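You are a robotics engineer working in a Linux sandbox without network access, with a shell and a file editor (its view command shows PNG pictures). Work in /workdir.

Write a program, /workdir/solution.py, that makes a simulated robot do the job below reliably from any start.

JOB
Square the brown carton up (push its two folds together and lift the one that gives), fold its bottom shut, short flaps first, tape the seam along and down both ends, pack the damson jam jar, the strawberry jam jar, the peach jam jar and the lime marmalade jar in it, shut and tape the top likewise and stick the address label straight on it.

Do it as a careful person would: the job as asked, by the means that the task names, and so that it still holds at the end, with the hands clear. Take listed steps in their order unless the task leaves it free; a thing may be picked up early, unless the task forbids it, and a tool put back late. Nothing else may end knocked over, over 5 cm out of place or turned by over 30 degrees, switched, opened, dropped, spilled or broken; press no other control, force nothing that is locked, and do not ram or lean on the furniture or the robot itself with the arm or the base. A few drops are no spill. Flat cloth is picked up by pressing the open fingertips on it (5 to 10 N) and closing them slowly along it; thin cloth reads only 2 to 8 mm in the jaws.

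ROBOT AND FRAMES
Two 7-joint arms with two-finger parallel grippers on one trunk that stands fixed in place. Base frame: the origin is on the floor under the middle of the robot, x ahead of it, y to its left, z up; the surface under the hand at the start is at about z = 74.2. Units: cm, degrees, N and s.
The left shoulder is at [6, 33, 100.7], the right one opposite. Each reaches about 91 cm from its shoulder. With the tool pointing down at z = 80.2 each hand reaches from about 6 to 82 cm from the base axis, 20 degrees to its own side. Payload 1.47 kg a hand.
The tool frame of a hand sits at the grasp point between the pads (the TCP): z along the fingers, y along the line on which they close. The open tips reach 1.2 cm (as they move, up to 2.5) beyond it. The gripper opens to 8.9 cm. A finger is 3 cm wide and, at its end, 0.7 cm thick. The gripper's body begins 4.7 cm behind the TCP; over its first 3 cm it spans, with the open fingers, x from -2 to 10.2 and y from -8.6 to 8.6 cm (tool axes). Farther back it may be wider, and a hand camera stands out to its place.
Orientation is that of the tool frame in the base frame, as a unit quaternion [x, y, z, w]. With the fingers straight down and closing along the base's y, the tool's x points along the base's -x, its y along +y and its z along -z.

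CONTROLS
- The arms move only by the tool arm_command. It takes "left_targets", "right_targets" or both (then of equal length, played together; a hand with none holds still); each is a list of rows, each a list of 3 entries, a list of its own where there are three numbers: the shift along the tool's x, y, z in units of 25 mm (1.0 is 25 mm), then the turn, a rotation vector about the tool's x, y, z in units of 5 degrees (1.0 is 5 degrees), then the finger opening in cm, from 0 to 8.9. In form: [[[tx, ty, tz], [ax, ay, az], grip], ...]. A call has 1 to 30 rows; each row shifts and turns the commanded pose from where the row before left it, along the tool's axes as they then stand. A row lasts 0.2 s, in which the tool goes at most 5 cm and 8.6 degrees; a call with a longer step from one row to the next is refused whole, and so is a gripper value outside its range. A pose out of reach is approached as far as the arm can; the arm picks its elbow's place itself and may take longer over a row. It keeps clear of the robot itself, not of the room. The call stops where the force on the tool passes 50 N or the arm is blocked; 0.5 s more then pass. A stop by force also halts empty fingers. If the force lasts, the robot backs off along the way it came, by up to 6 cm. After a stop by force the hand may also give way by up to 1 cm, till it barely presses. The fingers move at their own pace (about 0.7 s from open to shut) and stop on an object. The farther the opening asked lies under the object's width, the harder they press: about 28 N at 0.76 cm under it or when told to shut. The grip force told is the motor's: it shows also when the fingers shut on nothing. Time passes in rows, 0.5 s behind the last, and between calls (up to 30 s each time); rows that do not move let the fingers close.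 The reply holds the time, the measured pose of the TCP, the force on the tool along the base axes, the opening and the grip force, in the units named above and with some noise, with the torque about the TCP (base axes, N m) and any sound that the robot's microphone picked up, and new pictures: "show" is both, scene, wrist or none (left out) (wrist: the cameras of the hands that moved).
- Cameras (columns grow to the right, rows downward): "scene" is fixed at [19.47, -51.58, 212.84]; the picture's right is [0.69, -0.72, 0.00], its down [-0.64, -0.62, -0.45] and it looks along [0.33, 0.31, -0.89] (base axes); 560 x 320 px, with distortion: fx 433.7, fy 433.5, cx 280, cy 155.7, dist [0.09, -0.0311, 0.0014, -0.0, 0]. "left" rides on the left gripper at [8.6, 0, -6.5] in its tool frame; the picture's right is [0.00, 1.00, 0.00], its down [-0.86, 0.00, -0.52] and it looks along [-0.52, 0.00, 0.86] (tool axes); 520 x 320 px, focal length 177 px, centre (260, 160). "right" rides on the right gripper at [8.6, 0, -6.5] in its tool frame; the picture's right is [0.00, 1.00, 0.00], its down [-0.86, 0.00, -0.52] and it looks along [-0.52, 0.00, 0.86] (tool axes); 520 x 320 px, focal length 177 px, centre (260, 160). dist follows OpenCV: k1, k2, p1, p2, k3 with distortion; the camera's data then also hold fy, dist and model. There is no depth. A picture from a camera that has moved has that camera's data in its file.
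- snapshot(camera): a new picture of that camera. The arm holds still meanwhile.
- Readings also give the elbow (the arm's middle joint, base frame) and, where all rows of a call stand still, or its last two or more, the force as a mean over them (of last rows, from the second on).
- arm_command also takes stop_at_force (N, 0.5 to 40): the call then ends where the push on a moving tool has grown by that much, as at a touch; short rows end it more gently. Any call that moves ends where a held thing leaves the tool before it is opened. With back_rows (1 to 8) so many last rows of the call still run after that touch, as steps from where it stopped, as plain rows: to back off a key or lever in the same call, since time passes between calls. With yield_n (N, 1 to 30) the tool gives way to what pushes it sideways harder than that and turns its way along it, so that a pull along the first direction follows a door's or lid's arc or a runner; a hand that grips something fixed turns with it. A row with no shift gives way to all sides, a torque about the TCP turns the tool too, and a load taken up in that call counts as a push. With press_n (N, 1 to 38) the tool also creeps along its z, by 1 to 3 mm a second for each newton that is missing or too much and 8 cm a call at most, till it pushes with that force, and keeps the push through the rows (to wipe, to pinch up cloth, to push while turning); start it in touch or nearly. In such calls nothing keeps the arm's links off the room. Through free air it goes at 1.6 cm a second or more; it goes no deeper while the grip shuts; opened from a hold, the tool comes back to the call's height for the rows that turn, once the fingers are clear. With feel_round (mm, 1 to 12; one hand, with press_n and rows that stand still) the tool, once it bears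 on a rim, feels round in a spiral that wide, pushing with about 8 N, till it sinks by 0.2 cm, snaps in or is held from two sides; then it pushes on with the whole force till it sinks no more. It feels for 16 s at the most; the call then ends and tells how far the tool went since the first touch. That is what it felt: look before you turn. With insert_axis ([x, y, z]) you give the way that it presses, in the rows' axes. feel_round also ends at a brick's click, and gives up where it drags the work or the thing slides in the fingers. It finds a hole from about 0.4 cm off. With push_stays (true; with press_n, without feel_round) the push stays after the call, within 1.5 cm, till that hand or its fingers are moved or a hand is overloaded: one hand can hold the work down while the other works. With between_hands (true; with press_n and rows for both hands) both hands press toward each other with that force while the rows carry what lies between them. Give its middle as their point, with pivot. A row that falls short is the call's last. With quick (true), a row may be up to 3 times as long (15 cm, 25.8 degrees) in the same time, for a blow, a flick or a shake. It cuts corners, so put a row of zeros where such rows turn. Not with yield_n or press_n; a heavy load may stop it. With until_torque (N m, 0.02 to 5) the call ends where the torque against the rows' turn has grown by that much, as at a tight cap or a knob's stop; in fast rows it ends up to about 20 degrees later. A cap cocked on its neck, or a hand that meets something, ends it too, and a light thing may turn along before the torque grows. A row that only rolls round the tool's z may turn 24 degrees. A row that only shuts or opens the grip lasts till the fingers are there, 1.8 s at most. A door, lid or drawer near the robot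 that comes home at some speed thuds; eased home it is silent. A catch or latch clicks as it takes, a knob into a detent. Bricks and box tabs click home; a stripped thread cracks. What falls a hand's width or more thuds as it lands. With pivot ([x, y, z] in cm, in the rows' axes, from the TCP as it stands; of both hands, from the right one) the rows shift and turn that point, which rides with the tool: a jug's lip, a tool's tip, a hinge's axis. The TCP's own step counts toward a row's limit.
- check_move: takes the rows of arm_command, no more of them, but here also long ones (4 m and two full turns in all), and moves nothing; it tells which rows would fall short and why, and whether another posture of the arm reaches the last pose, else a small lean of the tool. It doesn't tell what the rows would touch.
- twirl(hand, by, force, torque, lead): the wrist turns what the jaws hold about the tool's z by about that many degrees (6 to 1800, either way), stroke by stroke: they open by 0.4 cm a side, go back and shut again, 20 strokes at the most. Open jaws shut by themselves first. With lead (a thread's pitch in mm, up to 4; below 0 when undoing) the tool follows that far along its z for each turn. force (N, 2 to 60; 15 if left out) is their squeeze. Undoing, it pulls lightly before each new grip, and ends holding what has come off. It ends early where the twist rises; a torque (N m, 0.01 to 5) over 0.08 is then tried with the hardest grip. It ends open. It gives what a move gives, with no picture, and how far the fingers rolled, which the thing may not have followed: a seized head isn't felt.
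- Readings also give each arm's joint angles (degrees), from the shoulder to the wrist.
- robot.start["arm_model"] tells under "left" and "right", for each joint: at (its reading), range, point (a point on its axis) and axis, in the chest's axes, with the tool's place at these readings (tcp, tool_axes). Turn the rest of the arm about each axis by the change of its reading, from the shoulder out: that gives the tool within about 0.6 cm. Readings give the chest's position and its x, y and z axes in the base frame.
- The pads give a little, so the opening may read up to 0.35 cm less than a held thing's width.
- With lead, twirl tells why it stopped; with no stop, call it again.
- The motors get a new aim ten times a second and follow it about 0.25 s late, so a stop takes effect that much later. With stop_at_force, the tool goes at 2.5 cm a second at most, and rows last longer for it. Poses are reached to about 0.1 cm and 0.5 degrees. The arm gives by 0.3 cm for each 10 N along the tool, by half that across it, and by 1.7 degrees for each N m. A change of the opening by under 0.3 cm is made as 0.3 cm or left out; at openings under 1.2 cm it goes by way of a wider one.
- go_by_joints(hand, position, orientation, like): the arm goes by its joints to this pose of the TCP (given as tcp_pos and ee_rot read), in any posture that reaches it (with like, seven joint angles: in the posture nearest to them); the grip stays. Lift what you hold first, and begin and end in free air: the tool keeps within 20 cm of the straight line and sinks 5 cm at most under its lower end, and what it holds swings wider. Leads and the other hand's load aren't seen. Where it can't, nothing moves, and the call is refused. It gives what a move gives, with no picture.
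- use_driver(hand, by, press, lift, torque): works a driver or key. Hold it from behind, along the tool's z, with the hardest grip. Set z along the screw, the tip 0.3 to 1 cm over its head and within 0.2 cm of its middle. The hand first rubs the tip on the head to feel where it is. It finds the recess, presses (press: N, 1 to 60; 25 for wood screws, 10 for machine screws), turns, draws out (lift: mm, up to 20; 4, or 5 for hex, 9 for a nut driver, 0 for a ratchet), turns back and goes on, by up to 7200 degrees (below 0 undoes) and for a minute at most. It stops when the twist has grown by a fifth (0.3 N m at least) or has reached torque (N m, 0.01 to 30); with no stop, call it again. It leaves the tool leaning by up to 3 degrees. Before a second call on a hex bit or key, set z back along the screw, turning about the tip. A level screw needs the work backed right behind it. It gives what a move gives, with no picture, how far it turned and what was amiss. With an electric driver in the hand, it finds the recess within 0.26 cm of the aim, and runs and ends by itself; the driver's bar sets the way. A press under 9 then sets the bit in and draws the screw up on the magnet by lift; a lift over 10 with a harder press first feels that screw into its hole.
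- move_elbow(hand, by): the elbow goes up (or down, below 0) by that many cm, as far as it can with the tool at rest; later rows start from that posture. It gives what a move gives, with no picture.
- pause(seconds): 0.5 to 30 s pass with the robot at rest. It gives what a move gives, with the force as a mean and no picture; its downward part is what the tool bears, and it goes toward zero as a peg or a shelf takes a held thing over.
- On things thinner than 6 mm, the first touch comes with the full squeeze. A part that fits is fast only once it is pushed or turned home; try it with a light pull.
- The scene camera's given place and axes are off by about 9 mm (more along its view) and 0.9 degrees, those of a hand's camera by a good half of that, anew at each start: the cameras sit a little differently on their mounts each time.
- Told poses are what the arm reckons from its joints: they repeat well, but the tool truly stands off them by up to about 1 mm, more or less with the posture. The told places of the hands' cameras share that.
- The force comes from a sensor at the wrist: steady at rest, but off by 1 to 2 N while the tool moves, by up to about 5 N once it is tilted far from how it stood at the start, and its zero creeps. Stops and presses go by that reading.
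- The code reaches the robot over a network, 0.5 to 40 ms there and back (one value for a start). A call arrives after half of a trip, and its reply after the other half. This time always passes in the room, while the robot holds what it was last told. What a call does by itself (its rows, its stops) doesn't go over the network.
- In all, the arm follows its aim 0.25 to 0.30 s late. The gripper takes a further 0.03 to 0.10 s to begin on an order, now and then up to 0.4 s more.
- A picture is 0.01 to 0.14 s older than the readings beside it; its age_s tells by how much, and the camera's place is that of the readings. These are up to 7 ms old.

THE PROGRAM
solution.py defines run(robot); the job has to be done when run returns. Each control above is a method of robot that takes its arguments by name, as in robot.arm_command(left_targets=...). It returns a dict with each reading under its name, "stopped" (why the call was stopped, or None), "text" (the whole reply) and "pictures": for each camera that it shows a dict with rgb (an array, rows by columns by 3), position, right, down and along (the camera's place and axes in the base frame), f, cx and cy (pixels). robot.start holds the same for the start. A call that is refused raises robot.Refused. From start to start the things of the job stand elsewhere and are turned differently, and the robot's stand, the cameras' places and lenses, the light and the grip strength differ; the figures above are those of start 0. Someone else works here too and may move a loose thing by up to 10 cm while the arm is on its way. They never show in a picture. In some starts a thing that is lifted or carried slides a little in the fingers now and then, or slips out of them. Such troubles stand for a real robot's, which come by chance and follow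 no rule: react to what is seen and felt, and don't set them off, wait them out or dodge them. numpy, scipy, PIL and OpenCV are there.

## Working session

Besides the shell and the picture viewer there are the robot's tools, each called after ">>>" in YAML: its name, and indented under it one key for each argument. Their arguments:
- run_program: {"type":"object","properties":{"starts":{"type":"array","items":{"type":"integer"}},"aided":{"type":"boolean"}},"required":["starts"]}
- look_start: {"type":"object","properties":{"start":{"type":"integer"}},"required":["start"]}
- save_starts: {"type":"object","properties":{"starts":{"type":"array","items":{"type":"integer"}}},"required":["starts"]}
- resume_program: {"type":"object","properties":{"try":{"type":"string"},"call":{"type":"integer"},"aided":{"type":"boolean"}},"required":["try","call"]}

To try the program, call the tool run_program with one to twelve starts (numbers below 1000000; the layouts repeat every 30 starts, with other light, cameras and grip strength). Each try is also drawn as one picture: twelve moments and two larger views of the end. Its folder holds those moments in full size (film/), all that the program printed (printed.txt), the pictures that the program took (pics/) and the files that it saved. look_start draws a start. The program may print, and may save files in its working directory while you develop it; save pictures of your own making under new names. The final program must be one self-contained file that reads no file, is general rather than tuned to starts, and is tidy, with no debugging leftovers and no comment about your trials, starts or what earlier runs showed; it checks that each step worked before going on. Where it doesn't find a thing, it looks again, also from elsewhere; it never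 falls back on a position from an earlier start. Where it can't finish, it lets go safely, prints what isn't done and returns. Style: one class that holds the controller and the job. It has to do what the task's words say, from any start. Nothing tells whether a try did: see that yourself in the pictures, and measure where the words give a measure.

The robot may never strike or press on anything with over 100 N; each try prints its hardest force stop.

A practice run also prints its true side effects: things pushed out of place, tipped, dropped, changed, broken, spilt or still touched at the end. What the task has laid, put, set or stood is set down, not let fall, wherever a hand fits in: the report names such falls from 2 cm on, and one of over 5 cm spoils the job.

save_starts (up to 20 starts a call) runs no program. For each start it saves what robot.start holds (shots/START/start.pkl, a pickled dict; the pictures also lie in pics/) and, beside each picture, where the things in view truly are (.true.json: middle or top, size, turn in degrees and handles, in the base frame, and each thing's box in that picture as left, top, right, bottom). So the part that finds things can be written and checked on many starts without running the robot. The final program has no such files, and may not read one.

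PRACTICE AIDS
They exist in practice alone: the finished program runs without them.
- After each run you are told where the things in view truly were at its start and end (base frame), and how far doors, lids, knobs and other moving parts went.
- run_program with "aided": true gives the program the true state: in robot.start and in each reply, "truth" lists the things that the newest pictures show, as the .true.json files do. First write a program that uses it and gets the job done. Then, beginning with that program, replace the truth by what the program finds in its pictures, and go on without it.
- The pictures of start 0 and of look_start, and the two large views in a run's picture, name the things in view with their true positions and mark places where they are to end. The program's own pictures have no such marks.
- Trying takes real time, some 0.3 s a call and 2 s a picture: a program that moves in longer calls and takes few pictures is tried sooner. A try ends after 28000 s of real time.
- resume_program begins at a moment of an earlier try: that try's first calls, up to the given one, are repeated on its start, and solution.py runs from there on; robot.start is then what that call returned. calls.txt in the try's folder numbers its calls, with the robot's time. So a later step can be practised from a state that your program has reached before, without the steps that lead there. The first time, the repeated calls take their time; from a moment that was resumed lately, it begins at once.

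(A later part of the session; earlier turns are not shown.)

```bash
cd /workdir; ls dev; wc -l dev/p*.py; cat dev/p0_head.py dev/p0_shapes.py
```

```text
b.sh
cal.py
cardbench.py
cardfit.py
colours.py
core.py
dbg.py
dry.py
dryjob.py
ed.py
final.py
final_072.py
fitik.py
flap.py
goj.py
gun.py
ikfit.py
ikscan.py
j.py
jarbench.py
jumps.py
kin.py
kv.py
l.sh
lidbench.py
lidhsv.py
m.sh
mats.pkl
mont.py
old
p0_head.py
p0_shapes.py
p1_motion.py
p2_vision.py
p3_box.py
p4_tape.py
p5_jars.py
p6_label.py
p7_run.py
r.sh
refit.py
s.sh
shots.py
study.py
study10.py
study11.py
study12.py
study13.py
study14.py
study15.py
study16.py
study17.py
study18.py
study2.py
study3.py
study4.py
study5.py
study6.py
study7.py
study8.py
study9.py
t.sh
truth.py
vis.py
x1.py
x2.py
x3.py
  140 dev/p0_head.py
  167 dev/p0_shapes.py
  207 dev/p1_motion.py
  300 dev/p2_vision.py
  353 dev/p3_box.py
  184 dev/p4_tape.py
  121 dev/p5_jars.py
  107 dev/p6_label.py
  123 dev/p7_run.py
 1702 total
"""Square up a flat carton, tape its bottom, pack four jars, tape its top and stick the label on.

Units are cm, degrees and N in the robot's base frame. A pose is (TCP position, tool axes, finger opening).
The carton's frame: u runs along its length from its left end to its right end, v across it away from the
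robot; s, t and h are distances along u, v and upward from the middle of its walls.
"""
import contextlib
import functools
import itertools
import re

import cv2
import numpy as np
from scipy.ndimage import binary_fill_holes
from scipy.optimize import approx_fprime, least_squares
from scipy.spatial.transform import Rotation

X, Y, Z = np.eye(3)
HANDS = ('left', 'right')
SIDE = {'left': 1, 'right': -1}

# The robot.
SHOULDER = {'left': np.array([6, 33, 100.7]), 'right': np.array([6, -33, 100.7])}
CAMERA_PLACE, CAMERA_TILT = np.array([8.6, 0, -6.5]), -31
WRIST_LENGTH = 24.7
ARM_GIVE, WRIST_GIVE = 0.05, 2.8e-4  # cm for each N, and radians for each N cm
DOWN = np.diag([1.0, -1.0, -1.0])  # fingers down, camera on the far side
REST = {'left': np.array([38.0, 36, 112]), 'right': np.array([46.0, -36, 114])}
ELBOW_UP = [0, -10, 0, 110, 0, 80, 0]
ELBOW_FOR_TAPING = [-32, 10, 3, 100, 0, 60, -30]
WRIST_ROLLED = [-15, 3, 20, 105, 38, 25, 88]
LEFT_POSTURE = {'pinching': [-5, 20, 42, 118, 0, -5, -20], 'pressing': [45, 35, 3, 92, 45, -5, -50],
                'anchoring': [40, 40, -15, 95, 95, 42, -32]}
ELBOW_WIDE = {'left': [-30, 70, 75, 120, 0, -40, -65], 'right': [-75, 65, 70, 130, 0, -5, -75]}

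# The carton. Heights are from the middle of its walls.
HALF_LENGTH, HALF_WIDTH, FLAP, CARD = 10.0, 7.0, 7.0, 0.38
SHORT_HINGE, LONG_HINGE, LID = 4.2, 4.58, 4.96
FLAT_HALF_LENGTH = 17.2
ROLL = -70  # how far from upright the hands are rolled when they begin a quarter turn of the carton
MAT_TOP = 74.2
MIDDLE_HEIGHT = {'flat': 0.55, 'lying': 7.38, 'on flaps': 11.58, 'upright': 4.96}

# The tape gun, from the middle of its outline: along it toward the roller, and across it toward the roll.
GUN_GRIP, GUN_ROLLER, GUN_ROLL = np.array([-5.2, -1.74, 0.25]), np.array([14.1, -5.0, 0]), np.array([4.1, 0.95, 0])
GUN_HEIGHT, GUN_LEAN, GUN_SAG, ROLLER_RADIUS, EDGE_RADIUS = 76.9, 42, 46.5, 1.2, 1.55
ROLLER_AT_WALL = HALF_LENGTH + CARD + ROLLER_RADIUS
GUN_WAY = ((14.6, 4, 3), (11.6, -6, 3), (11.6, 0, 3), (9.3, 1.2, 18), (2.5, 1.2, 18), (-8.8, 1.2, 48), (-11.6, 0, 54),
           (-11.6, -6.8, 54))  # the roller's s, its height over the lid, and the handle's tilt

JARS = ('damson jam jar', 'strawberry jam jar', 'peach jam jar', 'lime marmalade jar')
JAR_RADIUS, LID_RADIUS, JAR_HEIGHT, JAR_GRIP_HEIGHT, TABLE_TOP = 2.5, 2.0, 6.2, 4.7, 74.0
JAR_SLOTS = ((-3.9, 2.9, 22), (3.9, 2.9, 22), (-3.9, -2.9, 0), (3.9, -2.9, 0))  # s, t, and the hand's tilt

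# The label: how far its stripe is from its near end, how deep it is gripped, and by what angle it droops from the fingers.
LABEL_HALF_SIZE, LABEL_HEIGHT, LABEL_STRIPE, LABEL_GRIP, LABEL_DROOP = np.array([5.7, 4.6, 0]), 81.5, 4.5, 1.5, 6
MAT_HALF_SIZE = np.array([16, 22, 0])

GOOD_FIT = 0.88

# Ranges of hue, each with a least saturation, chroma and brightness.
COLOURS = {'card': [(12, 52, 0, 0.115, 0), (28, 70, 0, 0.08, 0.93)], 'mat': [(122, 190, 0.2, 0, 0.12)],
           'red': [(-15, 15, 0.45, 0.1, 0), (-20, 8, 0.2, 0, 0.9)],
           'damson jam jar': [(255, 335, 0.33, 0, 0.12), (255, 335, 0.2, 0, 0.65)],
           'strawberry jam jar': [(-15, 10, 0.36, 0, 0.12), (-15, 8, 0.2, 0, 0.75)],
           'peach jam jar': [(11, 27, 0.25, 0, 0.4), (27, 32.5, 0.5, 0, 0.38), (32.5, 42, 0.5, 0, 0.93)],
           'lime marmalade jar': [(58, 120, 0.33, 0, 0.28), (70, 130, 0.14, 0, 0.6), (75, 118, 0.45, 0, 0.12)]}


def sin(degrees):
    return np.sin(np.radians(degrees))


def cos(degrees):
    return np.cos(np.radians(degrees))


def unit(vector):
    return np.asarray(vector, float) / np.linalg.norm(vector)


def heading(degrees):
    return np.array([cos(degrees), sin(degrees), 0.0])


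def bearing(vector):
    return np.degrees(np.arctan2(vector[1], vector[0]))


def turned(axis, degrees):
    return cv2.Rodrigues(unit(axis) * np.radians(degrees))[0]


def turn_vector(matrix):
    return np.degrees(cv2.Rodrigues(matrix)[0].ravel())


def tool_axes(fingers, camera):
    """Tool axes with the fingers along one direction and the camera's side toward another."""
    z = unit(fingers)
    x = unit(camera - z * (camera @ z))
    return np.column_stack([x, np.cross(z, x), z])


def leaning(toward, tilt, camera):
    """Tool axes with the fingers down and the wrist leaning toward a level direction."""
    return tool_axes(-sin(tilt) * unit(toward) - cos(tilt) * Z, camera)


def finger_reach(opening):
    """How far the fingertips stand beyond the TCP."""
    return 1.2 + 1.3 * np.sqrt(max(0.0, 1 - (opening / 8.9) ** 2.2))


def by_tips(tips, axes, opening=0.0):
    return tips - finger_reach(opening) * axes[:, 2], axes, opening


def moved(pose, shift):
    return (pose[0] + shift, *pose[1:])


def swing_and_twist(hand, axes):
    """Tool axes as a swing of the fingers from straight down and a twist about them, within the wrist's range."""
    across = np.cross(-Z, axes[:, 2])
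    size = np.linalg.norm(across)
    swing = across / size * np.arctan2(size, -axes[2, 2]) if size > 1e-9 else np.zeros(3)
    rest = DOWN @ cv2.Rodrigues(swing)[0].T @ axes
    twist = bearing(rest[:, 0])
    return swing, twist + 360 * SIDE[hand] * (twist * SIDE[hand] < -172)


def reach_left_over(hand, pose):
    """How much farther the arm could stretch at this pose."""
    arm = pose[0] - WRIST_LENGTH * pose[1][:, 2] - SHOULDER[hand]
    along = unit(arm) @ pose[1][:, 2]
    return np.sqrt(64.9 ** 2 - (7.6 * along) ** 2) + 7.6 * np.sqrt(1 - along ** 2) - np.linalg.norm(arm)



# A solid is a set of points that stands for its convex hull, and a shape is a list of solids.

def block(middle, half, axes=np.eye(3)):
    return middle + (np.array(list(itertools.product((-1, 1), repeat=3))) * half) @ axes.T


def drum(middle, radius, half_height):
    return np.array([middle + radius * heading(a) + z * Z for a in range(0, 360, 10) for z in (-half_height, half_height)])


def placed(shape, place, axes):
    return [place + solid @ axes.T for solid in shape]


def carton_shape(stance, skew, leans):
    """The carton about its middle, with its end walls `skew` out of square.

    `leans` tells, for its bottom and its top, how far the short flaps, the near and the far long flap lean in.
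    """
    if stance == 'flat':
        return [block(-0.1 * Z, [FLAT_HALF_LENGTH, LONG_HINGE + FLAP, 0.45])]
    shape = []
    for out, apart, half, hinge, which in ((X, HALF_LENGTH, HALF_WIDTH, SHORT_HINGE, 0), (-X, HALF_LENGTH, HALF_WIDTH, SHORT_HINGE, 0),
                                           (-Y, HALF_WIDTH, HALF_LENGTH, LONG_HINGE, 1), (Y, HALF_WIDTH, HALF_LENGTH, LONG_HINGE, 2)):
        along = np.cross(Z, out)
        shape.append(block((apart + CARD / 2) * out, [half + CARD, CARD / 2, LONG_HINGE], np.column_stack([along, out, Z])))
        for end, lean in zip((-Z, Z), leans[:, which]):
            flap, face = cos(lean) * end - sin(lean) * out, sin(lean) * end + cos(lean) * out
            shape.append(block(apart * out + hinge * end + FLAP / 2 * flap + CARD / 2 * face, [half, CARD / 2, FLAP / 2],
                               np.column_stack([along, face, flap])))
    turn = turned(X, {'upright': 0, 'lying': 90, 'on flaps': 180}[stance])
    return placed(shape, np.zeros(3), turn @ np.column_stack([X, sin(skew) * X + cos(skew) * Y, Z]))


def gun_shape():
    """The red parts of the tape gun: the core of its roll and its handle."""
    return [drum(GUN_ROLL + 2.6 * Z, 3.7, 0.05), block([-9.2, GUN_GRIP[1], GUN_GRIP[2]], [6.1, 1.05, 1.4])]


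def hand_shape(opening):
    """The two fingers, their links, and then the rest of the hand."""
    return ([block([0, side * (opening / 2 + 0.8), finger_reach(opening) - 3], [1.9, 1.3, 3.5]) for side in (-1, 1)]
            + [block([0, side * (opening / 4 + 4), -4.5], [2.2, 2.6, 2.2]) for side in (-1, 1)]
            + [block([0, 0, -16], [5, 6, 11.5]), block([8, 0, -7.5], [3, 5, 2.5])])


def hand_outline(opening):
    """Points on the outside of a hand and its wrist."""
    tip, links = finger_reach(opening), 5 + 3.6 * opening / 8.9
    parts = [((-1.5, 1.5), (opening / 2 + 0.7,), (tip,)), ((-1.5, 1.5), (opening / 2 + 1.2,), tip - np.arange(1.5, 6, 1.5)),
             ((-1.8, 1.8), (links,), (-4.3, -6)), ((-2.3, 2.3), (0, 2.6, 5.2), (-4.7,)), ((-6,), (2,), (-9, -12)),
             ((-3.8, 0, 3.8), (0, 4), (-9, -12, -15)), ((7, 10.2), (0, 2.3, 4.5), (-5.5, -9)),
             ((-4.8, 0, 4.8), (0, 4.5), (-18, -21, -24, -27))]
    return np.array([(x, side * y, z) for part in parts for x, y, z in itertools.product(*part) for side in (-1, 1)])


def project(view, points):
    local = (points - view['place']) @ view['axes']
    return view['centre'] + view['f'] * local[..., :2] / np.maximum(local[..., 2:], 0.5)


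def rays(view, pixels):
    return np.insert((pixels - view['centre']) / view['f'], 2, 1, axis=-1) @ view['axes'].T


def on_level(view, pixels, height):
    """Where the rays through some pixels meet a level plane."""
    along = rays(view, pixels)
    return view['place'] + along * (height - view['place'][2]) / np.minimum(along[..., 2:], -1e-3)


def drawn(view, shape):
    """How much of each pixel a shape covers."""
    rows, columns = view['hsv'].shape[:2]
    canvas = np.zeros((2 * rows, 2 * columns), np.uint8)
    for solid in shape:
        if ((solid - view['place']) @ view['axes'][:, 2]).max() > 1:
            cv2.fillConvexPoly(canvas, cv2.convexHull(np.int32(32 * project(view, solid) - 8)), 255, shift=4)
    return cv2.resize(canvas, (columns, rows), interpolation=cv2.INTER_AREA).astype(np.float32) / 255


def coloured(view, colour):
    hue, saturation, value = cv2.split(view['hsv'])
    return np.any([((hue - first) % 360 < last - first) & (saturation >= palest) & (saturation * value >= chroma) & (value > least)
                   for first, last, palest, chroma, least in COLOURS[colour]], axis=0)


def colourless(view):
    return (view['hsv'][..., 1] < 0.24) & (view['hsv'][..., 2] > 0.12)


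def grown(mask, pixels):
    return cv2.dilate(mask.astype(np.uint8), np.ones((2 * pixels + 1,) * 2, np.uint8)) > 0


def patches(mask, least):
    """The pixels of each connected patch of a mask, the largest first."""
    _, labels, stats, _ = cv2.connectedComponentsWithStats(grown(~grown(~mask, 1), 1).astype(np.uint8))
    order = [index for index in 1 + np.argsort(-stats[1:, 4]) if stats[index, 4] >= least]
    return [np.argwhere(labels == index)[:, ::-1] + 0.5 for index in order]


def corrected(view, error):
    """A view with its camera shifted along, and turned about, its own axes."""
    return {**view, 'place': view['place'] + view['axes'] @ error[:3],
            'axes': view['axes'] @ cv2.Rodrigues(np.radians(error[3:]))[0]}


def mount_errors(views):
    """How the hands' cameras must sit on their mounts for the rays to the same spots in different views to meet."""
    def gaps(one, other, pixels, other_pixels):
        base = unit(other['place'] - one['place'])
        a, b = (along / np.linalg.norm(along, axis=1, keepdims=True) for along in (rays(one, pixels), rays(other, other_pixels)))
        across_a, across_b = np.cross(base, a), np.cross(base, b)
        return one['f'] * (across_a * b).sum(1) / np.sqrt((across_a ** 2 + across_b ** 2).sum(1))

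    def misfit(errors):
        true = [corrected(view, errors[:6] if view['hand'] == 'left' else errors[6:]) for view in views]
        return np.concatenate([gaps(true[i], true[j], a, b) for i, j, a, b in pairs] + [0.5 * errors])

    finder, pairs = cv2.SIFT_create(contrastThreshold=0.01, enable_precise_upscale=True), []
    spots = [finder.detectAndCompute(np.uint8(255 * view['rgb'].mean(2)), np.uint8(view['clear'])) for view in views]
    for i, j in itertools.combinations(range(len(views)), 2):
        alike = [spots[i][0][best.queryIdx].pt + spots[j][0][best.trainIdx].pt
                 for best, second in cv2.BFMatcher().knnMatch(spots[i][1], spots[j][1], k=2)
                 if best.distance < 0.75 * second.distance]
        if len(alike) >= 8 and np.linalg.norm(views[i]['place'] - views[j]['place']) > 5:
            a, b = np.hsplit(np.array(alike) + 0.5, 2)
            near = abs(gaps(views[i], views[j], a, b)) < 8
            pairs.append((i, j, a[near], b[near]))
    errors = np.zeros(12)
    for scale in (2, 0.3):
        errors = least_squares(misfit, errors, loss='cauchy', f_scale=scale).x
    return {'left': errors[:6], 'right': errors[6:]}


def fit(targets, model, guess, spread, blurs=(12, 5, 2)):
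    """The values with which a model's outlines lie best on what pictures show, and how well they agree (0 to 1).

    A target is (pixels that show the thing, pixels that count); the model gives a drawing for each target.
    `spread` says how far the values may be from the guess, in cm or degrees.
    """
    def misfit(values, blur):
        parts = [cv2.resize((drawing - seen) * counts, None, fx=1.5 / blur, fy=1.5 / blur, interpolation=cv2.INTER_AREA)
                 for drawing, (seen, counts) in zip(model(values), targets)]
        parts = [cv2.GaussianBlur(part, (0, 0), 1.5).ravel() for part in parts]
        return np.r_[np.concatenate(parts) * np.sqrt(blur), (values - guess) / spread]

    best = np.array(guess, float)
    for blur in blurs:
        steps = np.eye(len(best)) * 0.2 * np.sqrt(blur)
        for _ in range(6):
            slopes = np.column_stack([(misfit(best + step, blur) - misfit(best - step, blur)) / (2 * step.max())
                                      for step in steps])
            change = np.linalg.lstsq(slopes, -misfit(best, blur), rcond=None)[0]
            best += change
            if np.abs(change).max() < 0.02 * blur:
                break
    both = either = 0
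    for drawing, (seen, counts) in zip(model(best), targets):
        inside = drawing > 0.5
        near = grown(inside, 1 + int(0.1 * np.sqrt(inside.sum()))) & counts
        both += (inside & seen & counts).sum()
        either += max(((inside | seen) & near).sum(), 0.4 * inside.sum(), 30)
    return best, both / either
```

```bash
cd /workdir; cat dev/p1_motion.py dev/p2_vision.py
```

```text
class Trouble(Exception):
    """A step did not work."""


class Refusal(Trouble):
    """The robot refused a call."""


class Slipped(Trouble):
    """What a hand carried has left it."""


class CartonPacker:
    def __init__(self, robot):
        self.robot = robot
        self.reading = dict(robot.start)
        self.aim = {hand: (*self.pose(hand), 0.0 if self.reading[hand + '_finger_force'] > 10
                           else min(8.9, self.opening(hand))) for hand in HANDS}
        self.camera_error = self.white = None
        self.held = self.taken_at = self.mat = self.label = self.gun = self.gun_home = self.roller = self.gun_axes = None
        self.middle, self.u, self.v, self.skew, self.leans = np.zeros(3), -Y, X, 0, np.zeros((2, 3))
        self.stance, self.possible_stances = 'flat', set()
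        self.label_in_hand = self.label_laid = False
        self.jars, self.lifted, self.packed, self.failed_grasps, self.sounds = {}, set(), {}, [], ''

    # ---------------------------------------------------------------- readings and motion

    def call(self, control, **arguments):
        try:
            reply = getattr(self.robot, control)(**arguments)
        except self.robot.Refused as refusal:
            raise Refusal(f'the robot refused a move ({refusal})') from None
        self.reading.update(reply)
        self.sounds += reply.get('heard') or ''
        return reply

    def pose(self, hand):
        return (np.array(self.reading[hand + '_tcp_pos'], float),
                Rotation.from_quat(self.reading[hand + '_ee_rot']).as_matrix())

    def opening(self, hand):
        return self.reading[hand + '_gripper_width']

    def force(self, hand):
        return np.array(self.reading[hand + '_contact_force'], float)

    def tips(self, hand):
        position, axes = self.pose(hand)
        return position + finger_reach(min(8.9, self.opening(hand))) * axes[:, 2]

    def path(self, ways, step, turn, rows, on):
        """The poses, row by row, that take each hand through its waypoints."""
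        paths = {hand: [self.aim[hand] if on else (*self.pose(hand), self.aim[hand][2])] for hand in ways}
        for index in range(max(map(len, ways.values()))):
            legs, count = {}, rows
            for hand, way in ways.items():
                start, given = paths[hand][-1], (*way[min(index, len(way) - 1)], None, None)
                end = [old if new is None else new for old, new in zip(start, given)]
                (swing0, twist0), (swing1, twist1) = (swing_and_twist(hand, pose[1]) for pose in (start, end))
                degrees = np.degrees(np.linalg.norm(swing1 - swing0)) + abs(twist1 - twist0)
                if degrees < 40:
                    degrees = 1.05 * np.linalg.norm(turn_vector(start[1].T @ end[1]))
                count = max(count, int(np.ceil(max(np.linalg.norm(end[0] - start[0]) / step, degrees / turn))))
                legs[hand] = np.r_[start[0], swing0, twist0], np.r_[end[0], swing1, twist1], end[2]
            for hand, (first, last, opening) in legs.items():
                for row in np.linspace(first, last, count + 1)[1:]:
                    paths[hand].append((row[:3], cv2.Rodrigues(row[3:6])[0] @ DOWN @ turned(Z, row[6]), opening))
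        return paths

    @staticmethod
    def rows_of(path):
        return [[(axes.T @ (end - start) / 2.5).tolist(), (turn_vector(axes.T @ end_axes) / 5).tolist(), float(opening)]
                for (start, axes, _), (end, end_axes, opening) in zip(path, path[1:])]

    def move(self, left=None, right=None, step=4.5, turn=8.4, rows=1, hold=0, on=False, must=True, **options):
        """Take the hands through poses; a part left out or None stays. Tells whether they got there untouched.

        The way starts from the measured pose, or with `on` from the last aim, which keeps a push as it is.
        Without `must`, it is no trouble if a hand stops short.
        """
        ways = {hand: way if isinstance(way, list) else [way]
                for hand, way in zip(HANDS, (left, right)) if way is not None}
        paths = {hand: path + path[-1:] * hold for hand, path in self.path(ways, step, turn, rows, on).items()}
        while min(map(len, paths.values())) > 1:
            parts = {hand: path[:31] for hand, path in paths.items()}
            reply = self.call('arm_command', **{hand + '_targets': self.rows_of(part) for hand, part in parts.items()},
                              **options)
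            stop, short = reply['stopped'] or '', 'out of reach' in reply['text']
            self.aim.update({hand: part[-1] for hand, part in parts.items()})
            for hand in HANDS if stop else parts if short or 'press_n' in options else ():
                self.aim[hand] = (*self.pose(hand), self.aim[hand][2])
            self.check_hold()
            if 'left the tool' in stop:
                row = int(re.search(r'row (\d+)', stop).group(1))
                paths = self.path({hand: path[row:] for hand, path in paths.items()}, step, turn, 1, False)
            elif stop or short:
                self.need(not (must and short), 'a hand could not reach its place')
                self.need(not must or 'stop_at_force' in options, 'a hand met something in its way')
                return False
            else:
                paths = {hand: path[30:] for hand, path in paths.items()}
        return True

    def shift(self, hand, by, **options):
        start = self.aim[hand] if options.get('on') else self.pose(hand)
        return self.move(**{hand: (start[0] + by,)}, **options)

    def grip(self, hand, opening):
        self.move(**{hand: (None, None, opening)}, on=True)
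        return self.opening(hand)

    def bear(self, hand, push, free, travel=2.0):
        """Feel ahead till the hand pushes with a force and nothing sideways, by the reading `free` of no touch."""
        start, size = self.aim[hand][0], np.linalg.norm(push)
        for _ in range(14):
            felt, fingers = free - self.force(hand), self.aim[hand][1][:, 2]
            missing = push - felt
            if np.linalg.norm(missing) < max(1.0, 0.15 * size):
                return True
            if np.linalg.norm(self.pose(hand)[0] - start) > travel:
                break
            step = 0.06 * missing - 0.035 * fingers * (fingers @ missing)
            if felt @ push < size:
                step = 0.4 * push / size
            self.shift(hand, step / max(1, np.linalg.norm(step) / 0.7), step=0.5, hold=1, on=True, must=False)
        return felt @ push > 0.6 * size ** 2

    @staticmethod
    def raised(hand, pose, height):
        """A pose brought to a height, and drawn toward the shoulder as far as the arm's length asks."""
        pose = (np.r_[pose[0][:2], height], *pose[1:])
        while reach_left_over(hand, pose) < 2.5:
            pose = moved(pose, unit((SHOULDER[hand] - pose[0]) * [1, 1, 0]))
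        return pose

    def rise(self, hand, height):
        if self.pose(hand)[0][2] < height - 1:
            self.move(**{hand: self.raised(hand, self.pose(hand), height)}, must=False)

    def tool_at(self, hand, angles):
        """Where the tool would be with the arm's joints at these angles."""
        model = self.robot.start['arm_model'][hand]
        position, axes = np.array(model['tcp']), np.transpose(model['tool_axes'])
        for at, point, axis, angle in list(zip(model['at'], model['point'], model['axis'], angles))[::-1]:
            turn = turned(axis, angle - at)
            position, axes = point + turn @ (position - point), turn @ axes
        return position + self.reading['chest position'], axes

    def angles_after(self, hand, angles, poses):
        """The joint angles with which the arm ends a way, given that it always turns its joints as little as it can."""
        def miss(angles):
            position, axes = self.tool_at(hand, angles)
            return np.r_[pose[0] - position, turn_vector(pose[1] @ axes.T)]

        for pose in poses:
            for _ in range(2):
                slopes = approx_fprime(angles, miss, 0.01)
                angles = angles - slopes.T @ np.linalg.solve(slopes @ slopes.T + 1e-5 * np.eye(6), miss(angles))
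        return angles

    def bend_toward(self, hand, like):
        """Lead the tool along the way that it would go if the joints turned evenly to some angles, but not low.

        The wrist's bend changes last: to pass through straight while the forearm rolls would end in another posture.
        """
        for joints in (np.arange(7) != 5, np.arange(7) == 5):
            for parts in (3, 2, 1):
                now = np.array(self.reading[hand + '_joint angles'])
                way = [self.tool_at(hand, angles) for angles in np.linspace(now, now + joints * (like - now) / parts, 4)[1:]]
                self.move(**{hand: [(np.r_[position[:2], max(position[2], 105)], axes) for position, axes in way]}, must=False)

    def go_by_joints(self, hand, pose, like):
        reply = self.call('go_by_joints', hand=hand, position=pose[0].tolist(), like=list(like),
                          orientation=Rotation.from_matrix(pose[1]).as_quat().tolist())
        self.aim[hand] = (*self.pose(hand), self.aim[hand][2])
        self.check_hold()
        self.need(not reply['stopped'], 'a hand met something in its way')

    def go(self, hand, pose, like):
        """Take a hand through free air to a pose, in the arm's posture that is nearest to some joint angles."""
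        self.rise(hand, 107)
        try:
            self.go_by_joints(hand, pose, like)
        except Refusal:
            self.bend_toward(hand, like)
            self.move(**{hand: pose[:2]})

    def carries(self, hand):
        return self.held[1] if self.held and self.held[0] == hand else None

    def check_hold(self):
        """Notice when the fingers have shut on nothing, although they should carry a thing."""
        if self.held and self.opening(self.held[0]) < 1:
            name, self.held = self.held[1], None
            raise Slipped(f'the {name} slipped out of the fingers')

    def rest(self, hand):
        self.go(hand, (REST[hand], DOWN), ELBOW_UP)

    def need(self, condition, trouble):
        if not condition:
            raise Trouble(trouble)

    def mark(self, tag, *values):
        pass


    # ---------------------------------------------------------------- seeing

    def view(self, hand, picture=None):
        """A hand camera's picture with its true place, and with the pixels that no hand or arm hides."""
        picture = picture or self.call('snapshot', camera=hand)['pictures'][hand]
        rgb = cv2.GaussianBlur(picture['rgb'].astype(np.float32) / 255, (0, 0), 0.7)
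        view = corrected({'hand': hand, 'rgb': rgb, 'hsv': cv2.cvtColor(rgb * self.white[hand], cv2.COLOR_RGB2HSV), 'f': picture['f'],
                          'place': np.array(picture['position']), 'centre': np.array([picture['cx'], picture['cy']]),
                          'axes': np.column_stack([picture[axis] for axis in ('right', 'down', 'along')])},
                         self.camera_error[hand])
        other = HANDS[hand == 'left']
        position, axes = self.pose(other)
        forearm = np.vstack([block(joint, 6) for joint in (position - WRIST_LENGTH * axes[:, 2],
                                                           np.array(self.reading[other + '_elbow']))])
        hidden = (placed(hand_shape(min(8.9, self.opening(hand)))[:4], *self.pose(hand))
                  + placed(hand_shape(min(8.9, self.opening(other))), position, axes) + [forearm])
        if self.carries(hand) in JARS:
            hidden += placed([drum(1.5 * Z, 3.2, 4)], *self.pose(hand))
        return {**view, 'clear': drawn(view, hidden) == 0}

    @staticmethod
    def camera_at(hand, target, offset, down=-X):
        """The pose of an open hand whose camera sees a target well clear of the fingers, from as near an offset as it can."""
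        place = target + offset
        while True:
            axes = tool_axes(target - place, down) @ turned(Y, 15 + CAMERA_TILT) @ turned(Z, 180)
            pose = place - axes @ CAMERA_PLACE, axes, 8.9
            spare = reach_left_over(hand, pose)
            if 2.5 < spare < 42:
                return pose
            place = place + unit(SHOULDER[hand] + 10 * Z - place) * (1 if spare < 20 else -1)

    def look(self, hand, target, offset, down=-X):
        self.move(**{hand: self.camera_at(hand, target, offset, down)[:2 if self.carries(hand) else 3]})
        return self.view(hand)

    def survey(self):
        """Look over the table from several places: find the mat and the jars, and calibrate the hands' cameras."""
        self.camera_error = {hand: np.zeros(6) for hand in HANDS}
        self.white = {hand: np.ones(3, np.float32) for hand in HANDS}
        views = [self.view(hand, self.robot.start['pictures'][hand]) for hand in HANDS]
        for hand in HANDS:
            self.rest(hand)
        for target in ([62, -22, MAT_TOP], [55, -40, MAT_TOP], [55, 0, MAT_TOP]):
            views.append(self.look('right', np.array(target), [-3, 0, 48]))
            self.mat = self.fit_mat(views[-1])
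            if self.mat is not None:
                break
        self.need(self.mat is not None, 'the packing mat is not to be seen')
        overview, targets = len(views) - 1, {'left': self.mat + 33 * Y, 'right': self.mat - 17 * Y}
        for offset, twist in (((-5, 4, 29), 60), ((-24, 5, 27), -5), ((-7, 0, 40), -10)):
            for hand, target in targets.items():
                self.go(hand, self.camera_at(hand, target, np.multiply(offset, [1, SIDE[hand], 1]),
                                             -heading(SIDE[hand] * twist)), ELBOW_UP)
            views += [self.view(hand) for hand in HANDS]
        views = self.calibrated(views)
        self.mat = self.fit_mat(views[overview])
        self.mark('mat', self.mat)
        self.set_carton(self.mat, -Y, 'flat')
        self.gun = self.fit_gun(views[-1])
        for view in views[-4::2]:
            self.label = self.fit_label(view, LABEL_HEIGHT) or self.label
            self.note_jars(view)
        for hand in HANDS:
            self.rest(hand)

    def calibrated(self, views):
        """Set the cameras' errors and tints from the first views, and give these views as they truly are."""
        self.camera_error = mount_errors(views)
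        self.mark('calibrated', *self.camera_error.values())
        for view in views[-2:]:
            table = view['clear'] & (drawn(view, [block(self.mat, [16, 45, 0])]) > 0) & colourless(view)
            tint = np.median(view['rgb'][table & (view['hsv'][..., 2] < 0.95)], axis=0)
            self.white[view['hand']] = tint.mean() / tint
        return [{**corrected(view, self.camera_error[view['hand']]),
                 'hsv': cv2.cvtColor(view['rgb'] * self.white[view['hand']], cv2.COLOR_RGB2HSV)} for view in views]

    @staticmethod
    def fit_mat(view):
        """The middle of the green mat; or None."""
        green = [on_level(view, patch, MAT_TOP) for patch in patches(coloured(view, 'mat'), 300)]
        if not green or len(green[0]) < 1000:
            return None
        points = np.vstack([part for part in green if np.linalg.norm(part.mean(0) - green[0].mean(0)) < 45])
        covered = grown(coloured(view, 'card') | coloured(view, 'red'), 2)
        values, _ = fit([(coloured(view, 'mat'), view['clear'] & ~covered)],
                        lambda values: [drawn(view, [block(np.r_[values, MAT_TOP], MAT_HALF_SIZE)])],
                        np.percentile(points[:, :2], [0.5, 99.5], axis=0).mean(0), [5, 5])
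        return np.r_[values, MAT_TOP]

    def on_table(self, point):
        return abs(point[0] - self.mat[0]) < 19 and -45 < point[1] - self.mat[1] < 56

    def near_mat(self, point):
        return abs(point[0] - self.mat[0]) < 18 and abs(point[1] - self.mat[1]) < 28

    def card_in(self, view):
        """The pixels that show card, and those that tell whether they do."""
        card = grown(~grown(~coloured(view, 'card'), 1), 1)
        card = ~grown(~grown(card, 3), 3)
        counts = view['clear'] & (card | ~binary_fill_holes(card))
        if self.gun:
            counts = counts & (drawn(view, placed([drum(GUN_ROLL, 6, 3)], self.gun[0], turned(Z, self.gun[1]))) == 0)
        return card, counts

    def free_end(self, stance):
        """Whether it is the bottom (0) or the top (1) whose flaps can be handled."""
        return int(stance == 'upright' or (stance == 'lying' and self.leans[0].min() > 70))

    def fit_carton(self, views, stance, any_flaps):
        """How well the carton, standing so, fits some pictures, and then its middle, direction, skew and free flaps' leans."""
        def outline(values):
            leans = self.leans.copy()
            leans[self.free_end(stance)] = np.clip(values[4:], -110, 90)
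            shape = placed(carton_shape(stance, values[3], leans), np.r_[values[:2], height], turned(Z, values[2]))
            return [drawn(view, shape) for view in views]

        height, targets = MAT_TOP + MIDDLE_HEIGHT[stance], [self.card_in(view) for view in views]
        may_skew = stance in ('flat', 'on flaps') and self.leans[0].min() < 30
        places = [np.r_[self.middle[:2], bearing(self.u)]]
        for patch in patches(np.all(targets[0], axis=0), 1500)[:3]:
            points = on_level(views[0], patch, height + (0 if stance == 'flat' else LID))
            place, size, angle = cv2.minAreaRect(points[:, :2].astype(np.float32))
            turn = (angle + 90 * (size[1] > size[0]) - bearing(self.u) + 90) % 180 - 90
            if self.near_mat(place):
                places += [np.r_[place, bearing(self.u) + more] for more in (turn, 0)]
        flaps = self.leans[self.free_end(stance)]
        guesses = [flaps] + [[flaps[0], 0, 0], [flaps[0], 45, 45]] * any_flaps
        spread = np.r_[9, 9, 30, 10 if may_skew else 0.3, [0.1 + 40 * any_flaps] * 3]
        best = 0, stance, None
        for place in places:
            for guess in guesses:
                values, agreement = fit(targets, outline, np.r_[place, 0, guess], spread)
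                self.mark('carton fit', stance, values, agreement)
                if agreement > best[0] and self.near_mat(values):
                    best = agreement, stance, values
            if best[0] > GOOD_FIT:
                break
        return best

    def find_carton(self, beside_left=False, any_flaps=False):
        """Look where the carton is, in which of the stances that it may have, and on request how its flaps lean.

        From above alone, leaning flaps look like a shift of the carton; so they are looked at from its end too.
        """
        for aside in (0, 0, 8 * Z - 6 * X, 8 * Z - 10 * Y):
            offset = {'flat': -2 * X + 32 * Z, 'lying': -17 * X + 27 * Z, 'on flaps': -3 * X + 35 * Z,
                      'upright': -1 * X + 41 * Z}[self.stance]
            offset, down = (8 * self.u - 4 * self.v + 28 * Z, -self.v) if beside_left else (offset, -X)
            views = [self.look('right', self.middle, offset + aside, down)]
            if any_flaps:
                views.append(self.look('left', self.middle + 3 * Z, 20 * Z - 28 * self.u + aside, -self.u))
                self.rest('left')
            agreement, stance, values = max((self.fit_carton(views, stance, any_flaps) for stance in self.possible_stances),
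                                            key=lambda one: one[0])
            if agreement > GOOD_FIT - 0.03 * any_flaps:
                before = self.middle
                self.set_carton(values, heading(values[2]), stance)
                if np.linalg.norm(self.middle - before) < 6:
                    self.skew, self.possible_stances = values[3], {stance}
                    if any_flaps:
                        self.free_flaps()[:] = 90 if min(values[5:]) > 70 else np.clip(values[4:], -110, 90)
                    return views[0]
        self.need(False, 'the carton is not to be seen as it should stand')

    def fit_gun(self, view):
        """The middle and the direction of the tape gun where it lies; or None."""
        def outline(values):
            return [drawn(view, placed(gun_shape(), np.r_[values[:2], GUN_HEIGHT], turned(Z, values[2])))]

        red = coloured(view, 'red')
        parts = [on_level(view, patch, GUN_HEIGHT + 2).mean(0) for patch in patches(red & view['clear'], 150)[:5]]
        found = []
        for core, handle in itertools.permutations(parts, 2):
            if 8 < np.linalg.norm(core - handle) < 16 and self.on_table(core):
                yaw = bearing(core - handle) - 11
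                guess = np.r_[(core - turned(Z, yaw) @ GUN_ROLL)[:2], yaw]
                found.append(fit([(red, view['clear'])], outline, guess, [3, 3, 20], (5, 2)))
        values, agreement = max(found, key=lambda one: one[1], default=(None, 0))
        self.mark('gun fit', values, agreement)
        return (np.r_[values[:2], GUN_HEIGHT], values[2]) if agreement > 0.7 else None

    def find_gun(self):
        place = self.gun[0] if self.gun else self.mat - 32 * Y
        for offset in ([-6, 0, 32], [-6, 0, 32], [-10, 0, 45], [-10, 15, 45], [-10, -15, 45]):
            found = self.fit_gun(self.look('right', place, offset))
            if found and np.linalg.norm(found[0] - place) < 6:
                self.gun = found
                return
            place = found[0] if found else place
        self.need(False, 'the tape gun is not to be seen')

    def find_gun_in_hand(self):
        """Look how the gun hangs between the fingers, and so where its roller is. Tells whether it is well held."""
        view, (position, axes) = self.view('right'), self.pose('right')

        def in_hand(sag, along, deeper):
            turn = turned(Y, -sag) @ DOWN
            return turn @ ([along, 0, deeper] - GUN_GRIP), turn

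        def outline(values):
            return [drawn(view, placed(placed(gun_shape()[:1], *in_hand(*values)), position, axes))]

        counts = view['clear'] & ~grown(drawn(view, placed(placed(gun_shape()[1:], *in_hand(GUN_SAG, 0, 0)), position, axes)) > 0, 8)
        values, agreement = fit([(coloured(view, 'red'), counts)], outline, [GUN_SAG, 0, 0], [10, 2, 0.3])
        self.mark('gun in hand', values, agreement)
        place, turn = in_hand(*values)
        self.gun_axes, self.roller = turn @ DOWN, place + turn @ GUN_ROLLER
        return agreement > 0.8 and abs(values[0] - GUN_SAG) < 10 and abs(values[1]) < 2.5

    def fit_jar(self, view, name):
        """The middle of a jar that stands upright on the table, in full view but for the label's overhang; or None."""
        def outline(values):
            """The lid has the jar's colour, and the glass under it may have."""
            lid = drum(np.r_[values, TABLE_TOP + JAR_HEIGHT - 0.5], LID_RADIUS, 0.5)
            jar = drum(np.r_[values, TABLE_TOP + JAR_HEIGHT / 2], LID_RADIUS, JAR_HEIGHT / 2)
            return [np.maximum(drawn(view, [lid]), drawn(view, [jar]) * (0.3 + 0.5 * seen))]

        seen, counts, found = coloured(view, name), view['clear'], []
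        hidden = ~np.pad(counts[1:-1, 1:-1], 1)
        if self.label:
            counts = counts & (drawn(view, [block(self.label[0], LABEL_HALF_SIZE + 0.2, turned(Z, self.label[1]))]) == 0)
        for patch in patches(seen & counts, 60)[:6]:
            guess = on_level(view, patch, TABLE_TOP + 0.8 * JAR_HEIGHT).mean(0)
            at_carton = all(abs([self.u, self.v] @ (guess - self.middle)) < [HALF_LENGTH + 2, HALF_WIDTH + 2])
            if self.on_table(guess) and not at_carton and not (self.gun and np.linalg.norm(guess - self.gun[0]) < 16):
                values, agreement = fit([(seen, counts)], outline, guess[:2], [2, 2], (5, 2))
                inside = outline(values)[0] > 0.5
                if (inside & hidden).sum() < 0.01 * inside.sum():
                    found.append((agreement * grown(inside, 3)[tuple(np.int32(patch).T[::-1])].mean(), values))
        agreement, values = max(found, key=lambda one: one[0], default=(0, None))
        self.mark('fit ' + name, values, agreement)
        return np.r_[values, TABLE_TOP + JAR_HEIGHT / 2] if agreement > 0.7 else None

    def note_jars(self, view):
        for name in JARS:
            place = None if name in self.packed else self.fit_jar(view, name)
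            if place is not None:
                self.jars[name] = place

    def jar_in_carton(self, view, name):
        """Where in the carton (s, t) a disc as large as a lid shows a jar's colour more vividly than all round it; or None.

        Card looks faintly like peach, so that jar has to stand out more.
        """
        grid = np.stack(np.meshgrid(np.arange(-55, 56), np.arange(-40, 41)), axis=-1) / 5
        pixels = np.float32(project(view, self.at(grid[..., :1], grid[..., 1:], JAR_HEIGHT - SHORT_HINGE)) - 0.5)
        chroma = np.float32(coloured(view, name) * view['clear'] * view['hsv'][..., 1] * view['hsv'][..., 2])
        radius = np.linalg.norm(grid[25:-25, 40:-40], axis=-1)
        disc, ring = (cv2.filter2D(cv2.remap(chroma, pixels, None, cv2.INTER_LINEAR), -1, area / area.sum())
                      for area in (radius < LID_RADIUS - 0.3, (radius > LID_RADIUS + 0.3) & (radius < 3)))
        contrast = (disc - ring) / (disc + 0.1) * (abs(grid) < [HALF_LENGTH - 2, HALF_WIDTH - 2]).all(-1)
        self.mark('lid ' + name, grid.reshape(-1, 2)[contrast.argmax()], contrast.max())
        return grid.reshape(-1, 2)[contrast.argmax()] if contrast.max() > (0.73 if 'peach' in name else 0.4) else None

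    def look_into_carton(self, any_flaps=False):
        """Find the open carton, and note where in it the jars are."""
        view = self.find_carton(any_flaps=any_flaps)
        for name in self.lifted - set(map(self.carries, HANDS)):
            place = self.jar_in_carton(view, name)
            if place is not None:
                self.packed[name] = place
                self.jars.pop(name, None)

    @staticmethod
    def stripes(view, height):
        """The middle and the crosswise direction of each red patch on a level that could be the label's stripe."""
        found = []
        for patch in patches(grown(coloured(view, 'red'), 2), 80)[:8]:
            points = on_level(view, patch, height)[:, :2]
            variances, directions = np.linalg.eigh(np.cov(points.T))
            width, length = np.sqrt(12 * np.abs(variances))
            if 5 < length < 11 and width < 3.5:
                found.append(np.r_[points.mean(0), (bearing(directions[:, 0]) + 90) % 180 - 90])
        return found

    def fit_label(self, view, height):
        """The middle and the direction of the label, lying level; or None."""
        def outline(values):
            return [drawn(view, [block(np.r_[values[:2], height], LABEL_HALF_SIZE, turned(Z, values[2]))])]

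        found, value = [], view['hsv'][..., 2]
        for guess in filter(self.on_table, self.stripes(view, height)):
            paper = colourless(view) & (value > 0.62 * np.percentile(value[outline(guess)[0] > 0], 80))
            printed = drawn(view, [block(np.r_[guess[:2], height], LABEL_HALF_SIZE - [1.2, 0.8, 0], turned(Z, guess[2]))])
            found.append(fit([(paper | (printed > 0), view['clear'])], outline, guess, [1.5, 1.5, 6], (3, 1.5)))
        values, agreement = max(found, key=lambda one: one[1], default=(None, 0))
        self.mark('label fit', values, agreement)
        return (np.r_[values[:2], height], values[2]) if agreement > 0.7 else None

    def shows_tape(self, view, stations):
        """Whether the carton's colour is much deeper at each of these places (s, h) on the seam than beside it."""
        def depth(s, t, h):
            column, row = project(view, self.at(s, t, h))
            return cv2.getRectSubPix(view['hsv'][..., 1], (3, 3), (column, row)).mean()

        more = [min(depth(s, t, h) for t in (-0.5, 0.5)) - min(depth(s, t, h) for t in (-5.2, 5.2)) for s, h in stations]
        self.mark('tape', np.array(more))
        return min(more) > 0.08
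```

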